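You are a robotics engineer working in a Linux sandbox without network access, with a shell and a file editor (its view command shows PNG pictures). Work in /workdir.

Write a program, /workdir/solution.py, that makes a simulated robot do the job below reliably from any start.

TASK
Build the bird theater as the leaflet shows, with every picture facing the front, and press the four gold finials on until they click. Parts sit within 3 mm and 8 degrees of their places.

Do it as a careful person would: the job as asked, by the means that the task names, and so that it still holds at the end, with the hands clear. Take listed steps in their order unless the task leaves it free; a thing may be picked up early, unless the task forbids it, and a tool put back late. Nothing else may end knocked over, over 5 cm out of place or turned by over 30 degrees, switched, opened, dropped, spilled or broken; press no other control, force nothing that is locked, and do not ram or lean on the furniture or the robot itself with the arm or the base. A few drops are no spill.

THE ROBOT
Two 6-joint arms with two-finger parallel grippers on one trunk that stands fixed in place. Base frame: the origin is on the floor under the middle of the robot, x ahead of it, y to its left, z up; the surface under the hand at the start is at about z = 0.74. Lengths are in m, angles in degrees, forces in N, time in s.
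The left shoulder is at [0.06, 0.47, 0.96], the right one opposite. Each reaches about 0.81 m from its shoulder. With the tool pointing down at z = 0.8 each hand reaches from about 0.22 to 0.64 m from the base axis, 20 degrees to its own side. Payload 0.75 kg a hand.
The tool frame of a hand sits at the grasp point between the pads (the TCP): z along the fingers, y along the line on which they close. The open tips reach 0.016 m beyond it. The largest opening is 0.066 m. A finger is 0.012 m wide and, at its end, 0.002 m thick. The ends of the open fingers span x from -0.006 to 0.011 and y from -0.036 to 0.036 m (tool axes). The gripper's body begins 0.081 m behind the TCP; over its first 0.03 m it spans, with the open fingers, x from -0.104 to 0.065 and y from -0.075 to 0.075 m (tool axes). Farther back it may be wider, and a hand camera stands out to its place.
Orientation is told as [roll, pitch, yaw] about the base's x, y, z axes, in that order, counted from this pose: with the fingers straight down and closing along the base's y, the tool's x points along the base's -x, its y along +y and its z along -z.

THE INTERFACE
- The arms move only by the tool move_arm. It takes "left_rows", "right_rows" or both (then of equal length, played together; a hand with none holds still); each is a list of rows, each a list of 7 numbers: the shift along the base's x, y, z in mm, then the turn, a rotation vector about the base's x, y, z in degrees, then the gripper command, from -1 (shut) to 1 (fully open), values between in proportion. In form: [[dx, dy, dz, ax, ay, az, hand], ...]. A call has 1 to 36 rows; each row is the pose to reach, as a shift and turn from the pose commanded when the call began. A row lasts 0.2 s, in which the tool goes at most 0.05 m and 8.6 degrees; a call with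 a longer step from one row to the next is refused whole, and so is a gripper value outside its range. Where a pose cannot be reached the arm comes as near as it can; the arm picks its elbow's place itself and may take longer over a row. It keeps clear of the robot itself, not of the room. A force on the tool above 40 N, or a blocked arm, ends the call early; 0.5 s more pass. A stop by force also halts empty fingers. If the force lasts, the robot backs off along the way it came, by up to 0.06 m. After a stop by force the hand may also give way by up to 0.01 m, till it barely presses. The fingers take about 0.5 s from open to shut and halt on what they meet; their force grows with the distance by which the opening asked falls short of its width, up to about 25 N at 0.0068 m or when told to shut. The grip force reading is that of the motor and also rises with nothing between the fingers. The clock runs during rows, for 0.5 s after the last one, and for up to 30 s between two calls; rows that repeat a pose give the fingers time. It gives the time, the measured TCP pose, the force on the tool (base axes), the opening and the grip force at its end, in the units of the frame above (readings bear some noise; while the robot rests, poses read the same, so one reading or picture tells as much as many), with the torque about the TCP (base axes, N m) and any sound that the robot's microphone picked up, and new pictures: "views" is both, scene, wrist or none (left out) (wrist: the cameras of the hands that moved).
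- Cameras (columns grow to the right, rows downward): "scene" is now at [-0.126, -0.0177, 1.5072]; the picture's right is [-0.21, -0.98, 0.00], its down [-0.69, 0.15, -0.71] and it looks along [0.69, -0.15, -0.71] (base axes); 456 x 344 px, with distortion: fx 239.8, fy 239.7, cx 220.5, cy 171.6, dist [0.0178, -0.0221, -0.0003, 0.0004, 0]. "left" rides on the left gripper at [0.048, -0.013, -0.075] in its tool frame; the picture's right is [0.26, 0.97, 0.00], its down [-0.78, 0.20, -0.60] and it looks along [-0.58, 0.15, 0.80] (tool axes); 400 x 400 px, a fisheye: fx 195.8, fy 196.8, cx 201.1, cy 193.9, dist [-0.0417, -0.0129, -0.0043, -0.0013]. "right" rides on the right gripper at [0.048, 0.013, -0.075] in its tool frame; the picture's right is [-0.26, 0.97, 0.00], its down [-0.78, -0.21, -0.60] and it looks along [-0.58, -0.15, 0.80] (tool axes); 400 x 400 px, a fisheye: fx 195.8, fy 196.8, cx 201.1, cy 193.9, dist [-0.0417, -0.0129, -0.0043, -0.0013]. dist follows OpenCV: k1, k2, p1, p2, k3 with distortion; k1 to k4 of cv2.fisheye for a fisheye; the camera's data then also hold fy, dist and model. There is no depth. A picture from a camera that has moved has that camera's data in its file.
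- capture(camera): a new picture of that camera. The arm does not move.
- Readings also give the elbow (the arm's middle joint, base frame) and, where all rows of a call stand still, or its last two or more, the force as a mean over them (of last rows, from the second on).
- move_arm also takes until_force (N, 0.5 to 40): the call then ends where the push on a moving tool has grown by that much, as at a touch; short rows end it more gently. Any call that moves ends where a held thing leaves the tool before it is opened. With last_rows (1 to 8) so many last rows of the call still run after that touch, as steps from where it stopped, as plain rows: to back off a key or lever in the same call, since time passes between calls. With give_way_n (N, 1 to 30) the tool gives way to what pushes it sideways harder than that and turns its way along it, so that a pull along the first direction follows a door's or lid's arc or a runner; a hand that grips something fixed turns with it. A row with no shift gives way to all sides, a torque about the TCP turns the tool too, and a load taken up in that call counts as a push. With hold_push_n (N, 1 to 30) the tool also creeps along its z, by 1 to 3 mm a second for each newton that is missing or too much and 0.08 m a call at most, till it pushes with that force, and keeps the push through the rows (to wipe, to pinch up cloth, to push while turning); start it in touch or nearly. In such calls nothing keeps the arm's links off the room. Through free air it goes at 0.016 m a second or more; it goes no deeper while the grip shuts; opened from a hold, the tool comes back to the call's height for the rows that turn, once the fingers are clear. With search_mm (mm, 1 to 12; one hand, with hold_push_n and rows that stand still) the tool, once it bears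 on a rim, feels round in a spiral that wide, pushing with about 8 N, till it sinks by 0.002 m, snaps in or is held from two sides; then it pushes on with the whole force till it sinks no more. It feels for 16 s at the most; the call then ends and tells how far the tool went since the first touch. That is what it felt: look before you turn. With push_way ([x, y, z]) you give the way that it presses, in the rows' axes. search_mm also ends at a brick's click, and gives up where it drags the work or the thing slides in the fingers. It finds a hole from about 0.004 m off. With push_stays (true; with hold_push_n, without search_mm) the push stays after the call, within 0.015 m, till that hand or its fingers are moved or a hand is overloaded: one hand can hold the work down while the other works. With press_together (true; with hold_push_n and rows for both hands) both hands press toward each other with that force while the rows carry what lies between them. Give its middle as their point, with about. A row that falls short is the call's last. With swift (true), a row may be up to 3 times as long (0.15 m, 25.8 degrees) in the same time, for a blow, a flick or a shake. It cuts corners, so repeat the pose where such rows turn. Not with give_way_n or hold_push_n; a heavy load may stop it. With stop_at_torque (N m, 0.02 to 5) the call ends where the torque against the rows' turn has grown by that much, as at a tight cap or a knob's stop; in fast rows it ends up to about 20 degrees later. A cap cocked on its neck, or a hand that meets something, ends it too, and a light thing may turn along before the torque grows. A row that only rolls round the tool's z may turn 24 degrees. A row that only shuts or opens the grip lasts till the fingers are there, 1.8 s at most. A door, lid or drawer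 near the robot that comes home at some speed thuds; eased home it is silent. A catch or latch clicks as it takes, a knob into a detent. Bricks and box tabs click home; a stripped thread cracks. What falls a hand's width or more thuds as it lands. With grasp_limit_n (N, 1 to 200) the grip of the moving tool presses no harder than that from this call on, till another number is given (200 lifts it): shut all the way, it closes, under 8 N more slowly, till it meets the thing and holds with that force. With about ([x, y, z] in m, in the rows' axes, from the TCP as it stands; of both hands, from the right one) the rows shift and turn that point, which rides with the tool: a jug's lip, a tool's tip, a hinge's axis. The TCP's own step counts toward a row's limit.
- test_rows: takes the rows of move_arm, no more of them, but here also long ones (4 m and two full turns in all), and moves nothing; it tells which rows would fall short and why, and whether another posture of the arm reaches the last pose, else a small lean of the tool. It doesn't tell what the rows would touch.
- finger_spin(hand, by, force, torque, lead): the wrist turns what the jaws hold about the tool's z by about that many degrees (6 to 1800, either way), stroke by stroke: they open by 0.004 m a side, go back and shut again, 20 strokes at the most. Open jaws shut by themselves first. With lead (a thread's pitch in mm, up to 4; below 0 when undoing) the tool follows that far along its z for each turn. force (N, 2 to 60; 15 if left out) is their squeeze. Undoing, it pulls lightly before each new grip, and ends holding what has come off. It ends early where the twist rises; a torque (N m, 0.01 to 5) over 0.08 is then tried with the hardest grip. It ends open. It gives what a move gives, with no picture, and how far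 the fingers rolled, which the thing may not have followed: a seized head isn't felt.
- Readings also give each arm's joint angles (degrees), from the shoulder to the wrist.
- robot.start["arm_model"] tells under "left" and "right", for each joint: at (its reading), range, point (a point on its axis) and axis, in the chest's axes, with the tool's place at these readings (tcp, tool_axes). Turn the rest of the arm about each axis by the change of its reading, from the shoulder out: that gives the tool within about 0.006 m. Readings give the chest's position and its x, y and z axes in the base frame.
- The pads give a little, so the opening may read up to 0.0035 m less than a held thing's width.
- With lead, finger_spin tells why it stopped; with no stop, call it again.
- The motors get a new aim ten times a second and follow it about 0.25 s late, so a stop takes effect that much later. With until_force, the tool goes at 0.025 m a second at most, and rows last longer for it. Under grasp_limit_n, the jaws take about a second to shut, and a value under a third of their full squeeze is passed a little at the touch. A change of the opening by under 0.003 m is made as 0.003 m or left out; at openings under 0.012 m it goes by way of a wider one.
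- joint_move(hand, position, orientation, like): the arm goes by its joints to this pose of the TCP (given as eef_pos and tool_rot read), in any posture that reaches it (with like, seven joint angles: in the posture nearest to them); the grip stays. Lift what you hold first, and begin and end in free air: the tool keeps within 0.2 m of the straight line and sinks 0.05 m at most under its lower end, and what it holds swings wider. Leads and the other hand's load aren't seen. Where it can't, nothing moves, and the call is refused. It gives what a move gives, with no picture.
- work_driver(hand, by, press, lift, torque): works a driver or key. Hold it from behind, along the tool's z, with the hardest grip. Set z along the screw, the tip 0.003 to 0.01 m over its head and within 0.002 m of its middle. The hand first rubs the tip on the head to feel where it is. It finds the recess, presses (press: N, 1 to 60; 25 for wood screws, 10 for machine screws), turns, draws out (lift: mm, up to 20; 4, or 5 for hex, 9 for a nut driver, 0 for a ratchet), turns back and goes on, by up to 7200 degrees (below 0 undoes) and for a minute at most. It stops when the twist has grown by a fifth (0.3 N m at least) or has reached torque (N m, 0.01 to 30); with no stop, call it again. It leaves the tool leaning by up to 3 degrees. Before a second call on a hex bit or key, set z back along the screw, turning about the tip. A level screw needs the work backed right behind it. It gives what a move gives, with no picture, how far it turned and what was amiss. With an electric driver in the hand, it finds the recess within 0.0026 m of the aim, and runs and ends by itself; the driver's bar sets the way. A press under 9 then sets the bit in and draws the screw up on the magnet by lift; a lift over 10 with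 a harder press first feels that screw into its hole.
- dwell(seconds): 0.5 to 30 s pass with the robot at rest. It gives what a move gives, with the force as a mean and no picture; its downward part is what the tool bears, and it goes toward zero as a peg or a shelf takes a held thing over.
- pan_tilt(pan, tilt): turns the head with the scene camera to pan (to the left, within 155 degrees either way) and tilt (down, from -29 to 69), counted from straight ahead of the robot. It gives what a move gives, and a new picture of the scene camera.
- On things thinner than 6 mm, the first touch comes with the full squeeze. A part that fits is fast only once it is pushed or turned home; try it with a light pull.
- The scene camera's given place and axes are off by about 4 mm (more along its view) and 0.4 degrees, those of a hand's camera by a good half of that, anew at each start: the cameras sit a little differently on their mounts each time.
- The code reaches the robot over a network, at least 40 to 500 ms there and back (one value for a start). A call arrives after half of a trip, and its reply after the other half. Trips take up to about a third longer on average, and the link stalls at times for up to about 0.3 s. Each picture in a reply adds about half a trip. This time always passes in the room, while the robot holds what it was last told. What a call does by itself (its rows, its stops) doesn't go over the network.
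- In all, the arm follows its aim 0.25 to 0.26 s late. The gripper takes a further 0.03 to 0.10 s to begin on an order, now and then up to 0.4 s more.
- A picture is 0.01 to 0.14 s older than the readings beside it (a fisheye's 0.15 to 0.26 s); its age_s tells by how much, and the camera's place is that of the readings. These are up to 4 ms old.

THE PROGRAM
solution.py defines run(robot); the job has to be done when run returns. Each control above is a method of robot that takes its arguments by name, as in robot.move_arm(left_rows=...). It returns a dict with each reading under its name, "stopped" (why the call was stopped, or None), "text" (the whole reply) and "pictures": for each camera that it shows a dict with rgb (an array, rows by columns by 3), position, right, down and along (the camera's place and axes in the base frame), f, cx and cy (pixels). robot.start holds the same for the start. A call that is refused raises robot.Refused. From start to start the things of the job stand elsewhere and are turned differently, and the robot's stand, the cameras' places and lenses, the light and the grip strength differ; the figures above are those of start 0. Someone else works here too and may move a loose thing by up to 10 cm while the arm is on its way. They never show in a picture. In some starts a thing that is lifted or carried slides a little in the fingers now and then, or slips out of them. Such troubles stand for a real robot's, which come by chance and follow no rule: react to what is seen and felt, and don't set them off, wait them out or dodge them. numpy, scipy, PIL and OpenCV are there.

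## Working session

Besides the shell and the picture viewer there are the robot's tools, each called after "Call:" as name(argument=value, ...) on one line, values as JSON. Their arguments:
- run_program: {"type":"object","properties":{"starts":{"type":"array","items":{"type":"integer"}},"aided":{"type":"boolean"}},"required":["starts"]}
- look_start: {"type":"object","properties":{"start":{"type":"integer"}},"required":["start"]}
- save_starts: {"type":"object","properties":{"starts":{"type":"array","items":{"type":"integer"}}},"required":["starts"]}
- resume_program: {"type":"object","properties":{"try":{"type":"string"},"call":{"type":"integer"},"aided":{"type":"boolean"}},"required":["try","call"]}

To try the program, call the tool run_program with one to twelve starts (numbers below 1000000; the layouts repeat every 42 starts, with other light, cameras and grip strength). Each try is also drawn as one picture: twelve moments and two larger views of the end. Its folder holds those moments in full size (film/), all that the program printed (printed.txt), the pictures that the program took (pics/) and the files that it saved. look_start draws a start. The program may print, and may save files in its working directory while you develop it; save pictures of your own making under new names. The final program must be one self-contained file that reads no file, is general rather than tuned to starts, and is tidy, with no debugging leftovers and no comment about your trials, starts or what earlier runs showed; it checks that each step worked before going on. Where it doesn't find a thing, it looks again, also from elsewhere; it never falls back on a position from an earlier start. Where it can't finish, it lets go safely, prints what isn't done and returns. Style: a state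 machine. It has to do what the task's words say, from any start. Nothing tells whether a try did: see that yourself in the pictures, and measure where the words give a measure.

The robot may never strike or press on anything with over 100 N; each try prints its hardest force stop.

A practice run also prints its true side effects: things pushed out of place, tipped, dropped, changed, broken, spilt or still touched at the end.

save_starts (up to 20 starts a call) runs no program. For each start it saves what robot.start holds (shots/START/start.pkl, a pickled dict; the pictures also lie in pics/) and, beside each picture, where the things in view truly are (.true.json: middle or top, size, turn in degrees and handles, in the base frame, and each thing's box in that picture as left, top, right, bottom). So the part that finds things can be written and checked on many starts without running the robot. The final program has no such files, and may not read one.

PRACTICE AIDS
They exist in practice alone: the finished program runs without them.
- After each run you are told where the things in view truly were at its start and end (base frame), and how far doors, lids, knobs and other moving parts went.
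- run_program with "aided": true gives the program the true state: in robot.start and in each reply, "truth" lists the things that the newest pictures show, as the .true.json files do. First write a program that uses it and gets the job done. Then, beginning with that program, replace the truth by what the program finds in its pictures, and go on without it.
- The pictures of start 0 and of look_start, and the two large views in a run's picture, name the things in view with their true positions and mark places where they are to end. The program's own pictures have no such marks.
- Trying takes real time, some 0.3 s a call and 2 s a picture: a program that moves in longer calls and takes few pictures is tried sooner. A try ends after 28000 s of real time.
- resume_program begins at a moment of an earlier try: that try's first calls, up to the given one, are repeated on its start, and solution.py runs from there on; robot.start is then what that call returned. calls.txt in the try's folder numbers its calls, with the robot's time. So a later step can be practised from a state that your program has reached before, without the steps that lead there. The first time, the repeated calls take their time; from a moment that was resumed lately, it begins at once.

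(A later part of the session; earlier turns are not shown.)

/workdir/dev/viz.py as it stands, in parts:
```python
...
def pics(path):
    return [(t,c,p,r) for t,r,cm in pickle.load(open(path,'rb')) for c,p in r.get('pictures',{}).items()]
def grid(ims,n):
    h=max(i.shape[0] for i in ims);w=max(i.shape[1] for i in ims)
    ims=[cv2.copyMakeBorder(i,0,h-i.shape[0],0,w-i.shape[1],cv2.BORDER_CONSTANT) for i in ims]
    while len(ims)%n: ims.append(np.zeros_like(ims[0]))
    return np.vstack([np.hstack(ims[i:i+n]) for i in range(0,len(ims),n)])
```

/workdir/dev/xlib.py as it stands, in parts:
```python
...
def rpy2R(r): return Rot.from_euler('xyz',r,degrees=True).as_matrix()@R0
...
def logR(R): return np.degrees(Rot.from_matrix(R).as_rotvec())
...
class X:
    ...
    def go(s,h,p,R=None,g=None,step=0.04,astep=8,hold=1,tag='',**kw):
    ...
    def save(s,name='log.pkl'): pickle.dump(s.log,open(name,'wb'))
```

View /workdir/w/a.png

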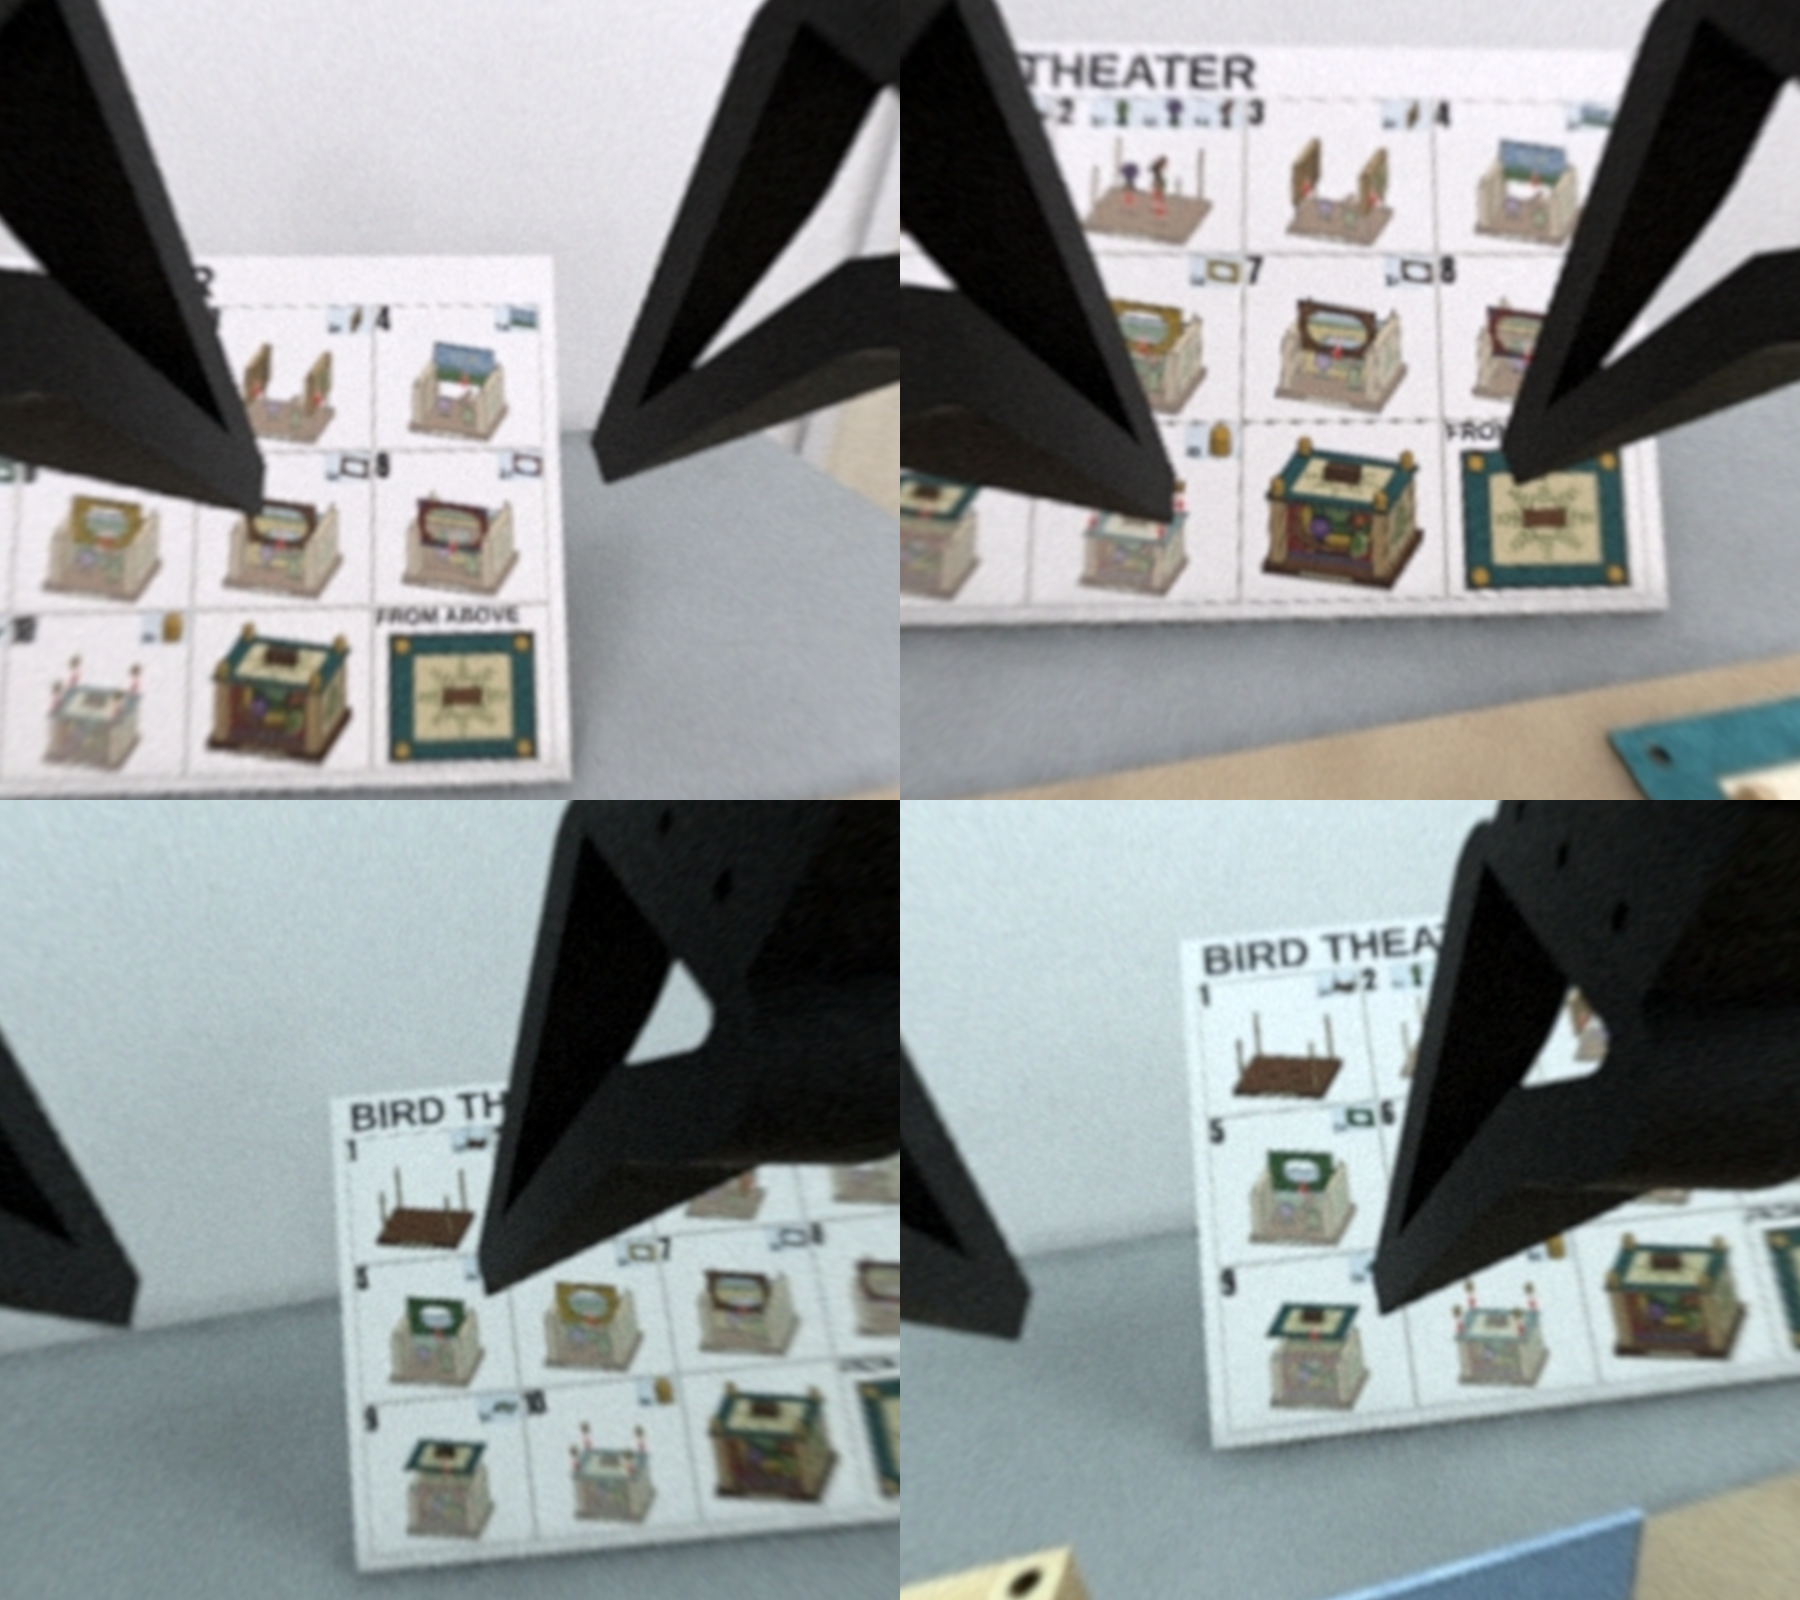

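```bash
cd /workdir
cat > dev/kin.py <<'E'
import numpy as np
from scipy.spatial.transform import Rotation as Rot
def rot(ax,deg): return Rot.from_rotvec(np.array(ax)*np.radians(deg)).as_matrix()
class Model:
    def __init__(s,m):
        i=[0,1,3,4,5,6]
        s.at=np.array(m['at'])[i]; s.pt=np.array(m['point'])[i]+[0,0,0.96]; s.ax=np.array(m['axis'])[i]; s.ax/=np.linalg.norm(s.ax,axis=1)[:,None]
        s.tcp=np.array(m['tcp'])+[0,0,0.96]; s.R=np.array(m['tool_axes']).T
    def fk(s,q):
        R=np.eye(3);t=np.zeros(3);P=[];A=[]
        for k in range(6):
            P.append(R@s.pt[k]+t);A.append(R@s.ax[k])
            Rk=rot(s.ax[k],q[k]-s.at[k]); t=t+R@(s.pt[k]-Rk@s.pt[k]); R=R@Rk
        return R@s.tcp+t,R@s.R,np.array(P),np.array(A)
E
cd dev; python3 -c "
from kin import *
from xlib import *
import cv2
for st in (0,5):
  s=pickle.load(open(f'../shots/{st}/start.pkl','rb'))
  for h in ('left','right'):
    m=Model(s['arm_model'][h]); p,R,P,A=m.fk([0,0,90,0,0,0]); print(h,p,'\n',R.round(3));print(np.hstack([P,A]).round(4))
L=pickle.load(open('../runs/005_start0/log.pkl','rb'))
s=pickle.load(open(f'../shots/0/start.pkl','rb'))
for t,r,c in L:
  if 't' in r:
    for h in ('left','right'):
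      m=Model(s['arm_model'][h]); q=np.array(r[h+'_joint angles'])[[0,1,3,4,5,6]]
      p,R,_,_=m.fk(q); print(h,q,((p-r[h+'_eef_pos'])*1000).round(1),logR(R@rpy2R(r[h+'_tool_rot']).T).round(2))
" | head -70
```

```text
left [0.6193 0.4701 1.2601] 
 [[ 0.001 -0.     1.   ]
 [-0.001  1.     0.   ]
 [-1.    -0.001  0.001]]
[[ 0.06    0.47    0.9119  0.      0.     -1.    ]
 [ 0.06    0.47    0.96   -0.0001  1.      0.    ]
 [ 0.1195  0.47    1.26   -0.0001  1.      0.    ]
 [ 0.3196  0.47    1.26   -1.     -0.0001 -0.0001]
 [ 0.4195  0.47    1.26   -0.0001  1.     -0.    ]
 [ 0.5243  0.47    1.26   -1.     -0.0001 -0.0001]]
right [ 0.6192 -0.47    1.2602] 
 [[ 0.001 -0.     1.   ]
 [ 0.001  1.     0.   ]
 [-1.     0.001  0.001]]
[[ 0.06   -0.47    0.912   0.      0.      1.    ]
 [ 0.06   -0.47    0.96   -0.      1.      0.    ]
 [ 0.1195 -0.4699  1.26   -0.      1.     -0.    ]
 [ 0.3195 -0.47    1.26    1.      0.      0.0001]
 [ 0.4195 -0.47    1.2601 -0.      1.      0.    ]
 [ 0.5242 -0.47    1.26    1.      0.0001  0.0002]]
left [0.6193 0.4699 1.26  ] 
 [[ 0.001  0.     1.   ]
 [-0.001  1.    -0.   ]
 [-1.    -0.001  0.001]]
[[ 0.06    0.47    0.912   0.      0.     -1.    ]
 [ 0.06    0.47    0.96    0.0001  1.      0.    ]
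 [ 0.1196  0.47    1.26    0.0001  1.      0.    ]
 [ 0.3195  0.4699  1.2599 -1.      0.     -0.    ]
 [ 0.4196  0.4699  1.26    0.0001  1.      0.0001]
 [ 0.5243  0.47    1.26   -1.      0.     -0.0001]]
right [ 0.6194 -0.4699  1.2601] 
 [[ 0.001 -0.     1.   ]
 [ 0.001  1.     0.   ]
 [-1.     0.001  0.001]]
[[ 0.06   -0.47    0.9119  0.      0.      1.    ]
 [ 0.06   -0.47    0.96   -0.      1.      0.    ]
 [ 0.1195 -0.47    1.26   -0.      1.      0.    ]
 [ 0.3196 -0.47    1.26    1.      0.0001 -0.0001]
 [ 0.4195 -0.47    1.26   -0.      1.      0.    ]
 [ 0.5244 -0.47    1.26    1.      0.     -0.0001]]
left [ 22.7  -7.  100.    0.1  88.1  22.6] [ 0.1 -0.   0.3] [0.03 0.   0.05]
right [42.1 13.5 80.8  0.1 86.5 42. ] [0.2 0.  0.6] [ 0.05 -0.09 -0.06]
left [ 22.7  -7.  100.1   0.1  88.1  22.6] [ 0.2 -0.2 -0.1] [ 0.07 -0.01 -0.05]
right [ 13.4 -10.2 103.1   0.2  88.2  13.3] [-0.2  0.1 -0. ] [ 0.05 -0.04  0.04]
left [ 22.6  -7.1 100.2   0.1  88.2  22.6] [0.2 0.2 0.1] [0.   0.09 0.05]
right [ 33.7  32.   58.6 -20.3  61.3  38.4] [-0.2 -0.3 -0.3] [-0.01  0.11  0.04]
left [ 22.6  -7.2 100.3   0.1  88.2  22.6] [ 0.1  0.1 -0.1] [ 0.   -0.01  0.05]
right [ 33.9  34.6  68.4 -24.5  49.1  45. ] [ 0.  -0.2 -0.5] [-0.03  0.08 -0.  ]
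left [ 22.6  -7.2 100.3   0.1  88.2  22.6] [ 0.3 -0.  -0.2] [ 0.   -0.01  0.05]
right [ 41.6  55.2  17.9 -22.5  80.2  39.8] [-0.4  0.7 -0.1] [ 0.03 -0.    0.04]
left [ 22.6  -7.3 100.3   0.1  88.2  22.6] [ 0.2 -0.1  0.3] [-0.03 -0.11  0.05]
right [ 41.7  51.8  43.7 -25.5  61.3  48.7] [ 0.1  0.2 -0.2] [-0.05 -0.    0.03]
left [ 22.6  -7.3 100.4   0.1  88.2  22.6] [-0.1  0.2 -0.6] [0.   0.09 0.05]
right [ 11.5 -11.4 105.7   0.7  85.6  11.4] [-0.1  0.3  0.3] [ 0.01 -0.01  0.  ]
left [ 39.   54.7  15.5 -19.7  83.2  36.2] [0.4 0.1 0.3] [-0.04  0.03  0.04]
right [ 11.4 -11.4 105.9   0.8  85.6  11.4] [ 0.   0.2 -0.3] [ 0.07  0.   -0.01]
left [ 39.1  49.8  44.6 -22.3  62.8  44.4] [-0.1  0.1  0.4] [0.01 0.   0.06]
right [ 11.4 -11.5 105.9   0.8  85.6  11.4] [0.2 0.3 0.4] [ 0.09 -0.1  -0.01]
left [ 41.3  59.9  16.5 -21.4  78.6  40.3] [ 0.1  0.4 -0.4] [ 0.05 -0.04 -0.  ]
right [ 11.4 -11.5 106.    0.8  85.7  11.4] [-0.3  0.3 -0.2] [ 0.05  0.1  -0.01]
left [ 41.4  57.9  39.9 -24.2  60.4  48.6] [-0.1  0.2  0.5] [-0.03 -0.    0.01]
right [ 11.4 -11.6 106.    0.8  85.7  11.4] [-0.2  0.4  0.3] [ 0.07  0.   -0.01]
left [  7.2 -12.7 115.5   1.   79.3   6.9] [0.1 0.3 0. ] [-0.02  0.05  0.04]
right [ 11.3 -11.6 106.1   0.8  85.7  11.3] [ 0.1 -0.3 -0. ] [ 0.05 -0.   -0.01]
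```

```bash
cd /workdir/dev; python3 -c "
import cv2,numpy as np
for s in range(46):
    o=[]
    for c in ('left','right','scene'):
        g=cv2.imread(f'../shots/{s}/pics/000_{c}.png',0).astype(np.float32)
        a=cv2.GaussianBlur(g,(0,0),0.7);b=cv2.GaussianBlur(g,(0,0),3)
        ga=np.hypot(cv2.Sobel(a,5,1,0),cv2.Sobel(a,5,0,1));gb=np.hypot(cv2.Sobel(b,5,1,0),cv2.Sobel(b,5,0,1))
        n=np.median(np.abs(g-cv2.GaussianBlur(g,(0,0),1.5))[100:300,100:300])
        o.append(f'{c} sharp {np.percentile(ga,99.5)/np.percentile(gb,99.5):.2f} noise {n:.1f} mean {g.mean():.0f}')
    print(s,' | '.join(o))
"
```

```text
0 left sharp 2.28 noise 2.3 mean 85 | right sharp 2.25 noise 2.4 mean 94 | scene sharp 2.93 noise 3.4 mean 133
1 left sharp 2.91 noise 0.8 mean 102 | right sharp 2.45 noise 2.7 mean 102 | scene sharp 2.47 noise 1.4 mean 145
2 left sharp 2.18 noise 1.6 mean 102 | right sharp 2.69 noise 2.2 mean 103 | scene sharp 3.01 noise 1.2 mean 139
3 left sharp 2.54 noise 1.9 mean 78 | right sharp 2.38 noise 2.4 mean 86 | scene sharp 2.80 noise 2.5 mean 125
4 left sharp 2.42 noise 2.9 mean 98 | right sharp 2.62 noise 1.7 mean 93 | scene sharp 2.81 noise 3.1 mean 136
5 left sharp 2.46 noise 1.2 mean 94 | right sharp 2.56 noise 2.3 mean 94 | scene sharp 2.77 noise 3.2 mean 139
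6 left sharp 2.52 noise 2.1 mean 90 | right sharp 2.58 noise 3.1 mean 90 | scene sharp 2.81 noise 2.9 mean 125
7 left sharp 2.47 noise 2.9 mean 94 | right sharp 2.43 noise 3.1 mean 92 | scene sharp 2.93 noise 2.1 mean 132
8 left sharp 2.30 noise 2.1 mean 100 | right sharp 2.15 noise 1.7 mean 89 | scene sharp 2.87 noise 2.0 mean 119
9 left sharp 2.75 noise 1.9 mean 89 | right sharp 2.57 noise 3.3 mean 111 | scene sharp 2.57 noise 2.1 mean 145
10 left sharp 2.59 noise 2.2 mean 88 | right sharp 2.34 noise 2.0 mean 118 | scene sharp 2.69 noise 1.3 mean 110
11 left sharp 2.42 noise 2.0 mean 95 | right sharp 2.40 noise 2.5 mean 95 | scene sharp 2.93 noise 2.1 mean 113
12 left sharp 2.21 noise 1.9 mean 76 | right sharp 2.23 noise 1.9 mean 101 | scene sharp 2.54 noise 1.6 mean 116
13 left sharp 2.54 noise 1.9 mean 91 | right sharp 2.56 noise 2.2 mean 102 | scene sharp 2.52 noise 1.9 mean 114
14 left sharp 2.58 noise 1.9 mean 92 | right sharp 2.39 noise 2.5 mean 114 | scene sharp 2.89 noise 3.1 mean 139
15 left sharp 2.88 noise 1.3 mean 99 | right sharp 2.47 noise 1.5 mean 131 | scene sharp 2.90 noise 1.3 mean 133
16 left sharp 2.04 noise 2.0 mean 96 | right sharp 2.16 noise 2.2 mean 103 | scene sharp 2.60 noise 2.2 mean 120
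17 left sharp 2.42 noise 1.6 mean 92 | right sharp 2.12 noise 2.4 mean 92 | scene sharp 2.96 noise 1.3 mean 129
18 left sharp 2.57 noise 1.9 mean 86 | right sharp 2.40 noise 2.2 mean 81 | scene sharp 2.71 noise 1.4 mean 129
19 left sharp 3.13 noise 1.7 mean 83 | right sharp 2.24 noise 2.1 mean 115 | scene sharp 2.95 noise 1.4 mean 126
20 left sharp 2.59 noise 2.0 mean 84 | right sharp 2.79 noise 2.3 mean 107 | scene sharp 2.61 noise 1.3 mean 122
21 left sharp 2.40 noise 1.2 mean 99 | right sharp 2.68 noise 2.3 mean 91 | scene sharp 2.74 noise 1.9 mean 129
22 left sharp 2.42 noise 2.5 mean 90 | right sharp 2.76 noise 1.6 mean 104 | scene sharp 2.62 noise 1.2 mean 115
23 left sharp 2.43 noise 2.1 mean 87 | right sharp 2.68 noise 2.1 mean 100 | scene sharp 2.73 noise 1.3 mean 118
24 left sharp 2.53 noise 1.8 mean 99 | right sharp 2.26 noise 2.3 mean 97 | scene sharp 2.78 noise 1.5 mean 128
25 left sharp 2.57 noise 1.6 mean 105 | right sharp 2.66 noise 3.6 mean 101 | scene sharp 2.64 noise 2.4 mean 134
26 left sharp 2.58 noise 2.0 mean 89 | right sharp 2.49 noise 2.8 mean 90 | scene sharp 2.71 noise 1.4 mean 105
27 left sharp 2.29 noise 2.2 mean 94 | right sharp 2.22 noise 1.9 mean 108 | scene sharp 3.01 noise 2.4 mean 149
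28 left sharp 2.56 noise 1.3 mean 76 | right sharp 2.20 noise 1.3 mean 83 | scene sharp 2.87 noise 3.4 mean 124
29 left sharp 2.56 noise 1.9 mean 97 | right sharp 2.79 noise 2.1 mean 88 | scene sharp 2.95 noise 3.0 mean 117
30 left sharp 2.25 noise 1.2 mean 94 | right sharp 2.90 noise 3.5 mean 102 | scene sharp 3.10 noise 2.9 mean 123
31 left sharp 2.63 noise 2.9 mean 92 | right sharp 2.77 noise 2.5 mean 109 | scene sharp 2.73 noise 2.4 mean 129
32 left sharp 2.66 noise 2.8 mean 99 | right sharp 2.39 noise 1.9 mean 96 | scene sharp 3.07 noise 2.5 mean 124
33 left sharp 2.40 noise 2.1 mean 93 | right sharp 2.89 noise 3.3 mean 99 | scene sharp 3.04 noise 3.8 mean 134
34 left sharp 2.72 noise 2.1 mean 103 | right sharp 2.04 noise 2.9 mean 95 | scene sharp 2.74 noise 1.6 mean 127
35 left sharp 2.26 noise 1.7 mean 91 | right sharp 2.88 noise 2.4 mean 107 | scene sharp 2.86 noise 2.4 mean 101
36 left sharp 2.27 noise 0.8 mean 97 | right sharp 2.20 noise 2.7 mean 100 | scene sharp 2.92 noise 0.8 mean 111
37 left sharp 2.47 noise 1.4 mean 71 | right sharp 2.72 noise 3.1 mean 89 | scene sharp 2.60 noise 0.8 mean 137
38 left sharp 2.79 noise 1.3 mean 91 | right sharp 2.45 noise 2.9 mean 92 | scene sharp 2.51 noise 2.0 mean 133
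39 left sharp 2.22 noise 1.0 mean 94 | right sharp 2.63 noise 2.9 mean 113 | scene sharp 2.67 noise 2.2 mean 128
40 left sharp 2.55 noise 1.8 mean 101 | right sharp 2.53 noise 3.4 mean 95 | scene sharp 2.80 noise 2.7 mean 126
41 left sharp 2.69 noise 1.8 mean 96 | right sharp 2.27 noise 2.1 mean 107 | scene sharp 2.87 noise 1.1 mean 121
42 left sharp 2.39 noise 2.1 mean 95 | right sharp 2.19 noise 2.2 mean 95 | scene sharp 2.56 noise 2.4 mean 148
43 left sharp 2.53 noise 2.1 mean 94 | right sharp 2.38 noise 2.2 mean 96 | scene sharp 3.02 noise 2.3 mean 125
44 left sharp 2.34 noise 1.6 mean 103 | right sharp 2.87 noise 1.8 mean 116 | scene sharp 2.85 noise 1.4 mean 125
45 left sharp 2.86 noise 2.1 mean 76 | right sharp 2.79 noise 1.8 mean 100 | scene sharp 2.73 noise 1.5 mean 136
```

```bash
cd /workdir; cat > dev/e2.py <<'E'
def run(robot):
    x=X(robot)
    F=np.array([t['centre'] for t in robot.start['truth'] if t['name']=='theater floor'][0]);F[2]=0
    def V(h,dx,dy,z,rpy,tag):
        x.go(h,F+[dx,dy,z],rpy2R(rpy),tag=tag,hold=3,views='wrist')
    x.go('left',[0.3,0.35,1.0])
    x.go('right',[0.33,-0.2,1.0])
    V('right',0.0,0.0,0.95,[0,0,0],'floor')
    V('right',0.0,0.0,0.89,[0,0,0],'floor')
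    V('right',-0.04,0.0,0.89,[0,0,0],'floor')
    V('right',-0.1,0.0,0.89,[0,0,0],'floor')
    V('right',0.0,-0.06,0.89,[0,0,90],'floor')
    V('right',0.0,0.0,0.89,[0,0,90],'floor')
    V('right',0.0,-0.0,0.83,[0,0,90],'floor')
    V('right',0.0,0.0,0.92,[0,0,90],'floor')
    V('right',0.0,-0.14,0.89,[0,0,90],'floor')
    V('right',0.05,-0.2,0.83,[0,0,0],'roof')
    V('right',0.0,-0.2,0.82,[0,0,0],'roof')
    V('right',-0.05,-0.2,0.85,[0,0,0],'fin')
    V('right',-0.11,-0.2,0.85,[0,0,0],'cut')
    V('right',-0.15,-0.2,0.85,[0,0,0],'cut')
    V('right',-0.16,-0.2,0.82,[0,-30,0],'cut')
    V('right',-0.16,-0.15,0.82,[0,-30,0],'cut')
    V('right',-0.13,-0.2,0.9,[0,0,0],'cut')
    V('right',-0.09,-0.334,0.88,[0,0,0],'wall')
    V('right',-0.05,-0.334,0.88,[0,0,0],'wall')
    V('right',-0.07,-0.334,0.88,[0,0,90],'wall')
    V('right',-0.07,-0.30,0.88,[0,0,90],'wall')
    V('right',-0.07,-0.28,0.88,[0,0,-60],'wall')
    x.go('right',[0.3,-0.35,1.0],rpy2R([0,0,0]))
    V('left',-0.16,0.165,0.9,[0,0,0],'card')
    V('left',-0.17,0.165,0.85,[0,-30,0],'card')
    V('left',-0.16,0.165,0.9,[0,0,0],'card')
    V('left',-0.16,0.3,0.9,[0,0,0],'card')
    V('left',-0.15,0.3,0.85,[0,-30,0],'card')
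    V('left',-0.12,0.3,0.9,[0,0,0],'card')
    V('left',-0.03,0.3,0.88,[0,0,0],'card')
    V('left',0.08,0.3,0.88,[0,0,0],'card')
    V('left',0.121,0.3,0.88,[0,0,-90],'card')
    V('left',0.035,0.3,0.88,[0,0,-90],'card')
    V('left',0.035,0.165,0.88,[0,0,0],'card')
    V('left',-0.06,0.165,0.88,[0,0,0],'card')
    V('left',-0.115,0.165,0.88,[0,0,-90],'card')
    x.go('left',[0.3,0.35,1.0],rpy2R([0,0,0]))
    x.save()
E
cat dev/xlib.py dev/e2.py > solution.py
```

```text
(no output)
```

Call:
run_program(starts=[22], aided=true)

```text
start 22: the program ran to its end; ended at 94 s after 39 calls; force stops 0; side effects: none; picture: runs/006_start22/film.png
truly, at the start (base frame, m): grooved wall middle [0.516, 0.22, 0.793], turned -180.0 degrees; grooved wall middle [0.325, -0.414, 0.793], turned 90.0 degrees; sky card middle [0.49, 0.085, 0.796], turned -90.0 degrees; green hedge card middle [0.43, 0.22, 0.796], turned -90.0 degrees; yellow leaf card middle [0.385, 0.085, 0.796], turned -90.0 degrees; brown leaf card middle [0.305, 0.22, 0.796], turned -90.0 degrees; red curtain card middle [0.279, 0.085, 0.797], turned -90.0 degrees; robin cutout middle [0.285, -0.214, 0.785], turned -90.0 degrees; purple flower cutout middle [0.285, -0.275, 0.78], turned -90.0 degrees; fern cutout middle [0.285, -0.335, 0.778], turned -90.0 degrees; theater roof middle [0.46, -0.28, 0.761], turned -90.0 degrees; gold finial middle [0.357, -0.196, 0.758], turned 8.0 degrees; gold finial middle [0.346, -0.271, 0.758], turned -113.0 degrees; gold finial middle [0.36, -0.308, 0.758], turned -145.0 degrees; gold finial middle [0.347, -0.349, 0.761], turned -90.0 degrees; theater floor middle [0.395, -0.08, 0.807], turned -90.0 degrees
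truly, at the end (base frame, m): grooved wall middle [0.516, 0.22, 0.793], turned -180.0 degrees; grooved wall middle [0.325, -0.414, 0.793], turned 90.0 degrees; sky card middle [0.49, 0.085, 0.796], turned -90.0 degrees; green hedge card middle [0.43, 0.22, 0.796], turned -90.0 degrees; yellow leaf card middle [0.385, 0.085, 0.796], turned -90.0 degrees; brown leaf card middle [0.305, 0.22, 0.796], turned -90.0 degrees; red curtain card middle [0.279, 0.085, 0.797], turned -90.0 degrees; robin cutout middle [0.285, -0.214, 0.785], turned -90.0 degrees; purple flower cutout middle [0.285, -0.275, 0.78], turned -90.0 degrees; fern cutout middle [0.285, -0.335, 0.778], turned -90.0 degrees; theater roof middle [0.46, -0.28, 0.761], turned -90.0 degrees; gold finial middle [0.357, -0.196, 0.758], turned 8.0 degrees; gold finial middle [0.346, -0.271, 0.758], turned -113.0 degrees; gold finial middle [0.36, -0.308, 0.758], turned -145.0 degrees; gold finial middle [0.347, -0.349, 0.761], turned -90.0 degrees; theater floor middle [0.395, -0.08, 0.807], turned -90.0 degrees
17 -0.6   0.3 ] F [-1.3, -5.3, 1.6] op 0.066 
cut right t 39.9 cmd [ 0.265 -0.28   0.9  ] err mm [-4.  -3.9 -2. ] rot [-0.7  0.3  0. ] F [-1.8, -0.2, -3.6] op 0.066 
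wall right t 42.1 cmd [ 0.305 -0.414  0.88 ] err mm [0.1 0.9 5.1] rot [ 0.5 -0.3  0. ] F [2.5, 1.9, 0.8] op 0.066 
wall right t 43.8 cmd [ 0.345 -0.414  0.88 ] err mm [-4.1 -0.1  3.8] rot [ 0.5 -0.4  0. ] F [-5.1, -0.1, 0.0] op 0.066 
wall right t 47.6 cmd [ 0.325 -0.414  0.88 ] err mm [ 0.2 -0.6  2.2] rot [ 0.81  2.1  -0.29] F [5.3, 0.7, -2.2] op 0.066 
wall right t 49.3 cmd [ 0.325 -0.38   0.88 ] err mm [-3.5 -2.   4.8] rot [0.8  1.6  0.11] F [-5.2, -1.6, -0.7] op 0.066 
wall right t 54.5 cmd [ 0.325 -0.36   0.88 ] err mm [-3.7 -1.5  4.7] rot [-0.66 -0.26  0.2 ] F [-0.7, 0.1, 0.0] op 0.066 
 right t 57.1 cmd [ 0.3  -0.35  1.  ] err mm [-0.6 -3.2 -2.3] rot [-0.1  0.9 -0.5] F [-0.1, -1.5, -4.5] op 0.066 
card left t 60.0 cmd [0.235 0.085 0.9  ] err mm [-1.3  4.6  2.9] rot [-0.1 -0.2  0.1] F [-3.3, 5.5, 1.1] op 0.066 
card left t 62.2 cmd [0.225 0.085 0.85 ] err mm [0.7 2.3 7.5] rot [-0.69 -0.3  -0.4 ] F [0.8, -1.7, 2.8] op 0.066 
card left t 64.4 cmd [0.235 0.085 0.9  ] err mm [-3.   5.5 -8.6] rot [ 0.9  0.2 -0.1] F [-0.6, 1.3, -3.5] op 0.066 
card left t 66.7 cmd [0.235 0.22  0.9  ] err mm [-0.9  2.   0. ] rot [ 0.5  0.4 -0.1] F [3.5, -5.6, 0.1] op 0.066 
card left t 68.9 cmd [0.245 0.22  0.85 ] err mm [0.5 0.8 8.3] rot [-0.86 -0.7  -0.21] F [0.3, 0.3, 3.6] op 0.066 
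card left t 71.1 cmd [0.275 0.22  0.9  ] err mm [-3.   2.8  4. ] rot [-0.7 -0.6 -0.2] F [-3.5, 2.6, -0.8] op 0.066 
card left t 73.1 cmd [0.365 0.22  0.88 ] err mm [-2.9  2.6  4.1] rot [-0.8 -0.5 -0.2] F [-5.8, 3.2, -0.3] op 0.066 
card left t 75.1 cmd [0.475 0.22  0.88 ] err mm [-4.5  1.6  1.8] rot [-0.7 -0.3 -0.2] F [-7.4, 4.5, -0.7] op 0.066 
card left t 78.9 cmd [0.516 0.22  0.88 ] err mm [-3.8  0.6  1.5] rot [-0.2  2.  -0. ] F [-8.0, 4.1, -1.4] op 0.066 
card left t 81.0 cmd [0.43 0.22 0.88] err mm [ -2.6   4.2 -11.6] rot [ 1.    3.4  -0.07] F [7.8, -3.7, -1.3] op 0.066 
card left t 84.7 cmd [0.43  0.085 0.88 ] err mm [-1.2  4.   1.8] rot [-0.7 -0.   0.1] F [-7.1, 8.0, -1.0] op 0.066 
card left t 86.8 cmd [0.335 0.085 0.88 ] err mm [ -2.6   5.4 -12.8] rot [1.   1.2  0.09] F [5.7, -7.2, -2.6] op 0.066 
card left t 90.6 cmd [0.28  0.085 0.88 ] err mm [ -1.2   3.8 -10.2] rot [1.59 2.31 0.53] F [4.9, -6.9, -2.0] op 0.066 
 left t 94.0 cmd [0.3  0.35 1.  ] err mm [ 1.6 -1.   1.7] rot [-0.5  0.5 -0.2] F [4.4, -2.2, 0.9] op 0.066
```

```bash
cd /workdir/dev; python3 -c "
from viz import *
P=pics('../runs/006_start22/log.pkl')
print(len(P))
def up(i,k=2.2):
    im=cv2.resize(P[i][2]['rgb'][::-1,::-1,::-1][70:400,30:370].copy(),None,fx=k,fy=k,interpolation=cv2.INTER_CUBIC); cv2.putText(im,str(i),(10,30),0,1,(0,255,255),2); return im
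cv2.imwrite('../w/a.png',grid([up(i) for i in (1,2,4,6)],2))
cv2.imwrite('../w/b.png',grid([up(i) for i in (10,14,17,20)],2))
"
```

```text
35
```

View /workdir/w/a.png

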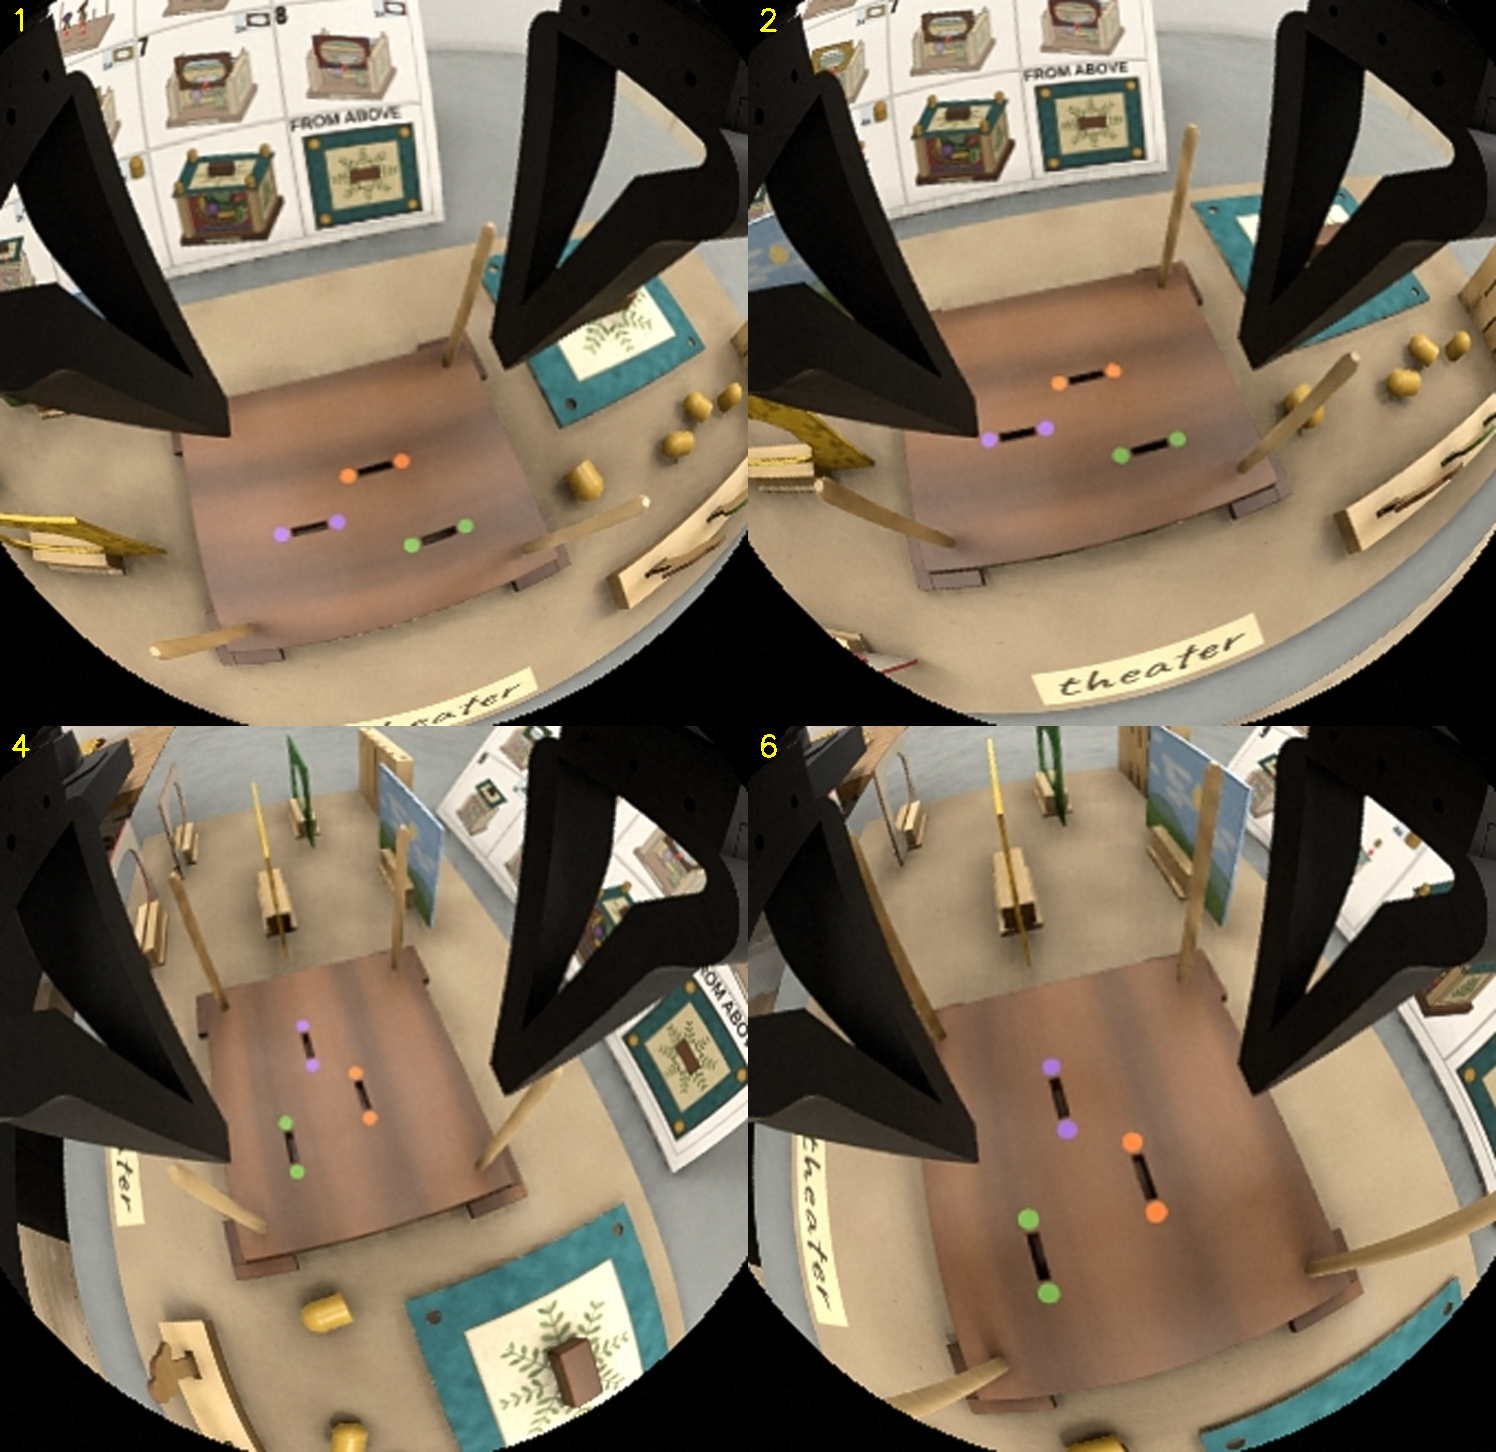

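View /workdir/w/b.png

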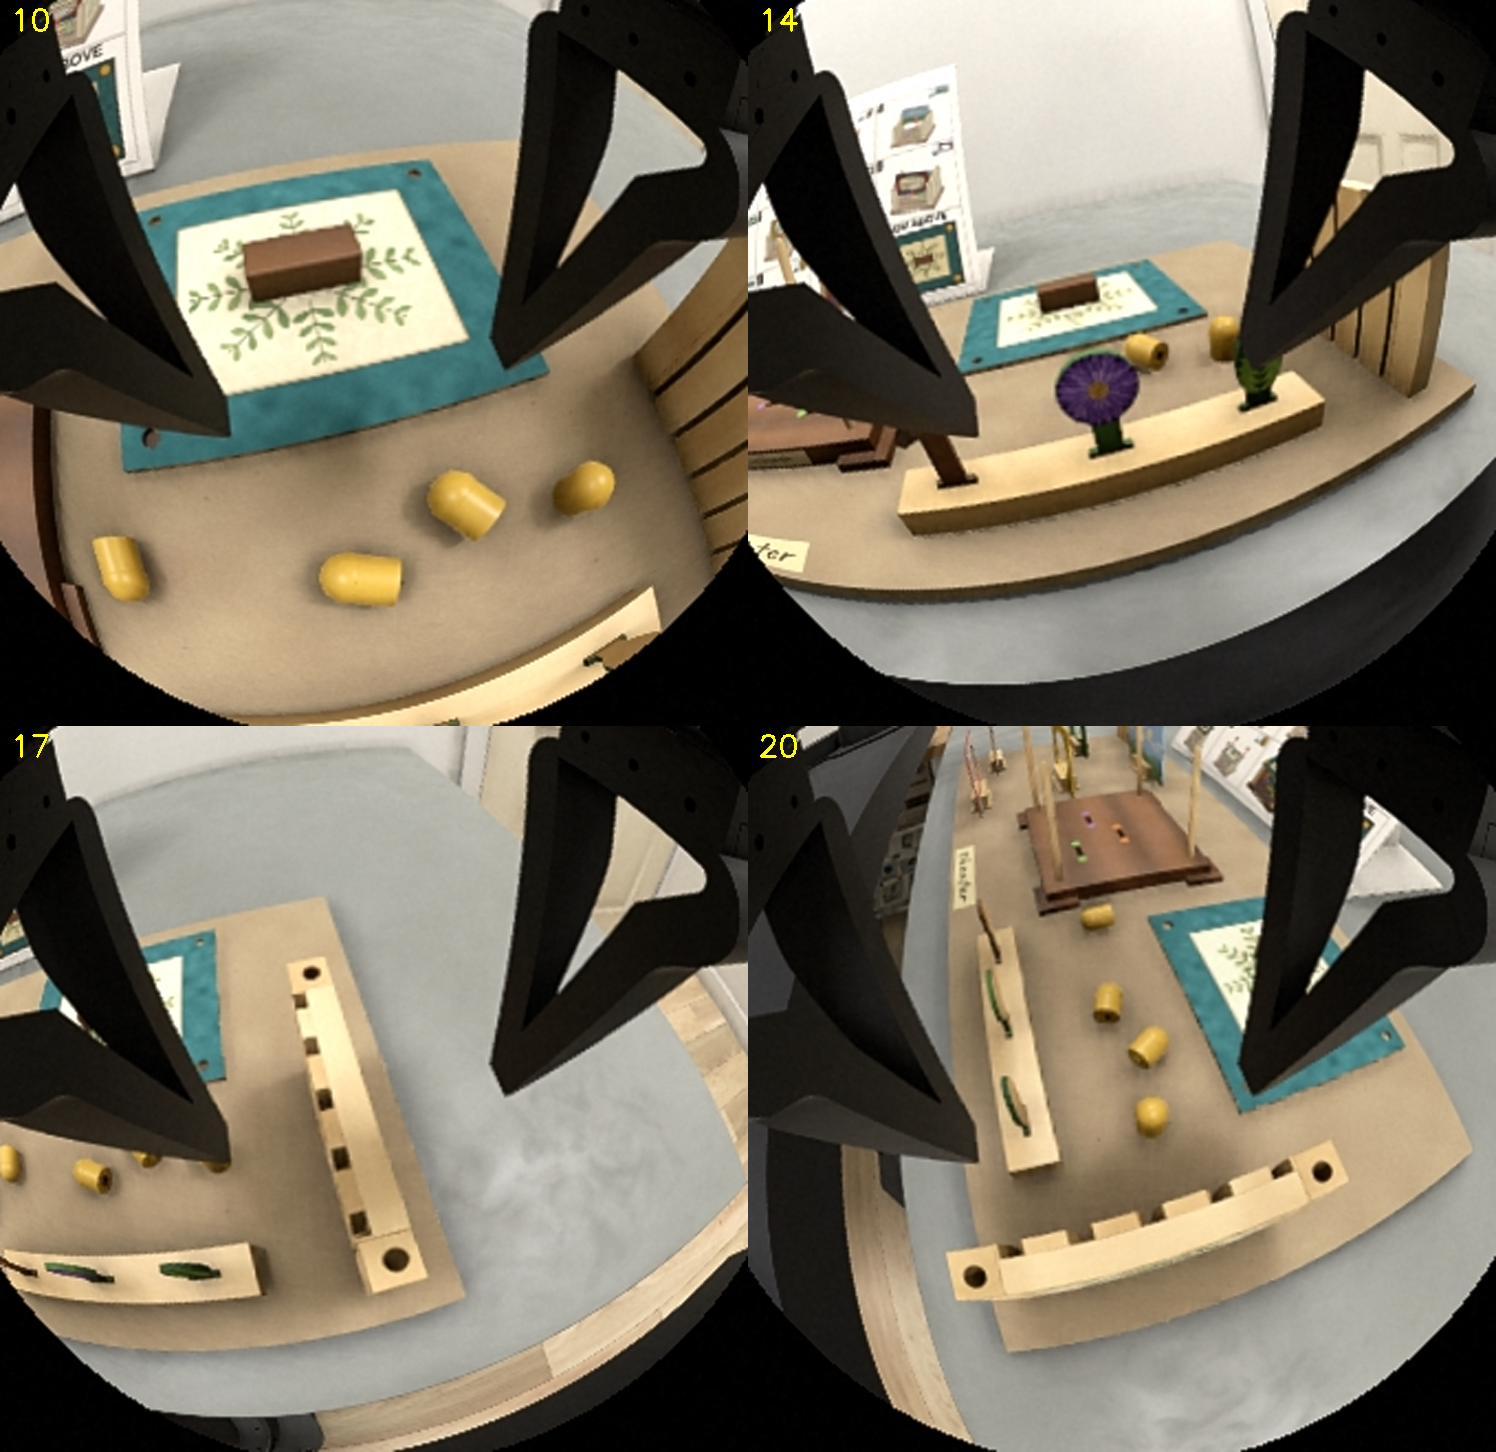

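```bash
cd /workdir/dev; python3 -c "
from viz import *
P=pics('../runs/006_start22/log.pkl')
def up(i,k=1.8):
    im=cv2.resize(P[i][2]['rgb'][::-1,::-1,::-1][70:400,30:370].copy(),None,fx=k,fy=k,interpolation=cv2.INTER_CUBIC); cv2.putText(im,str(i),(10,30),0,1,(0,255,255),2); return im
cv2.imwrite('../w/a.png',grid([up(i) for i in (23,26,29,30,32,34)],3))
"
```

```text
(no output)
```

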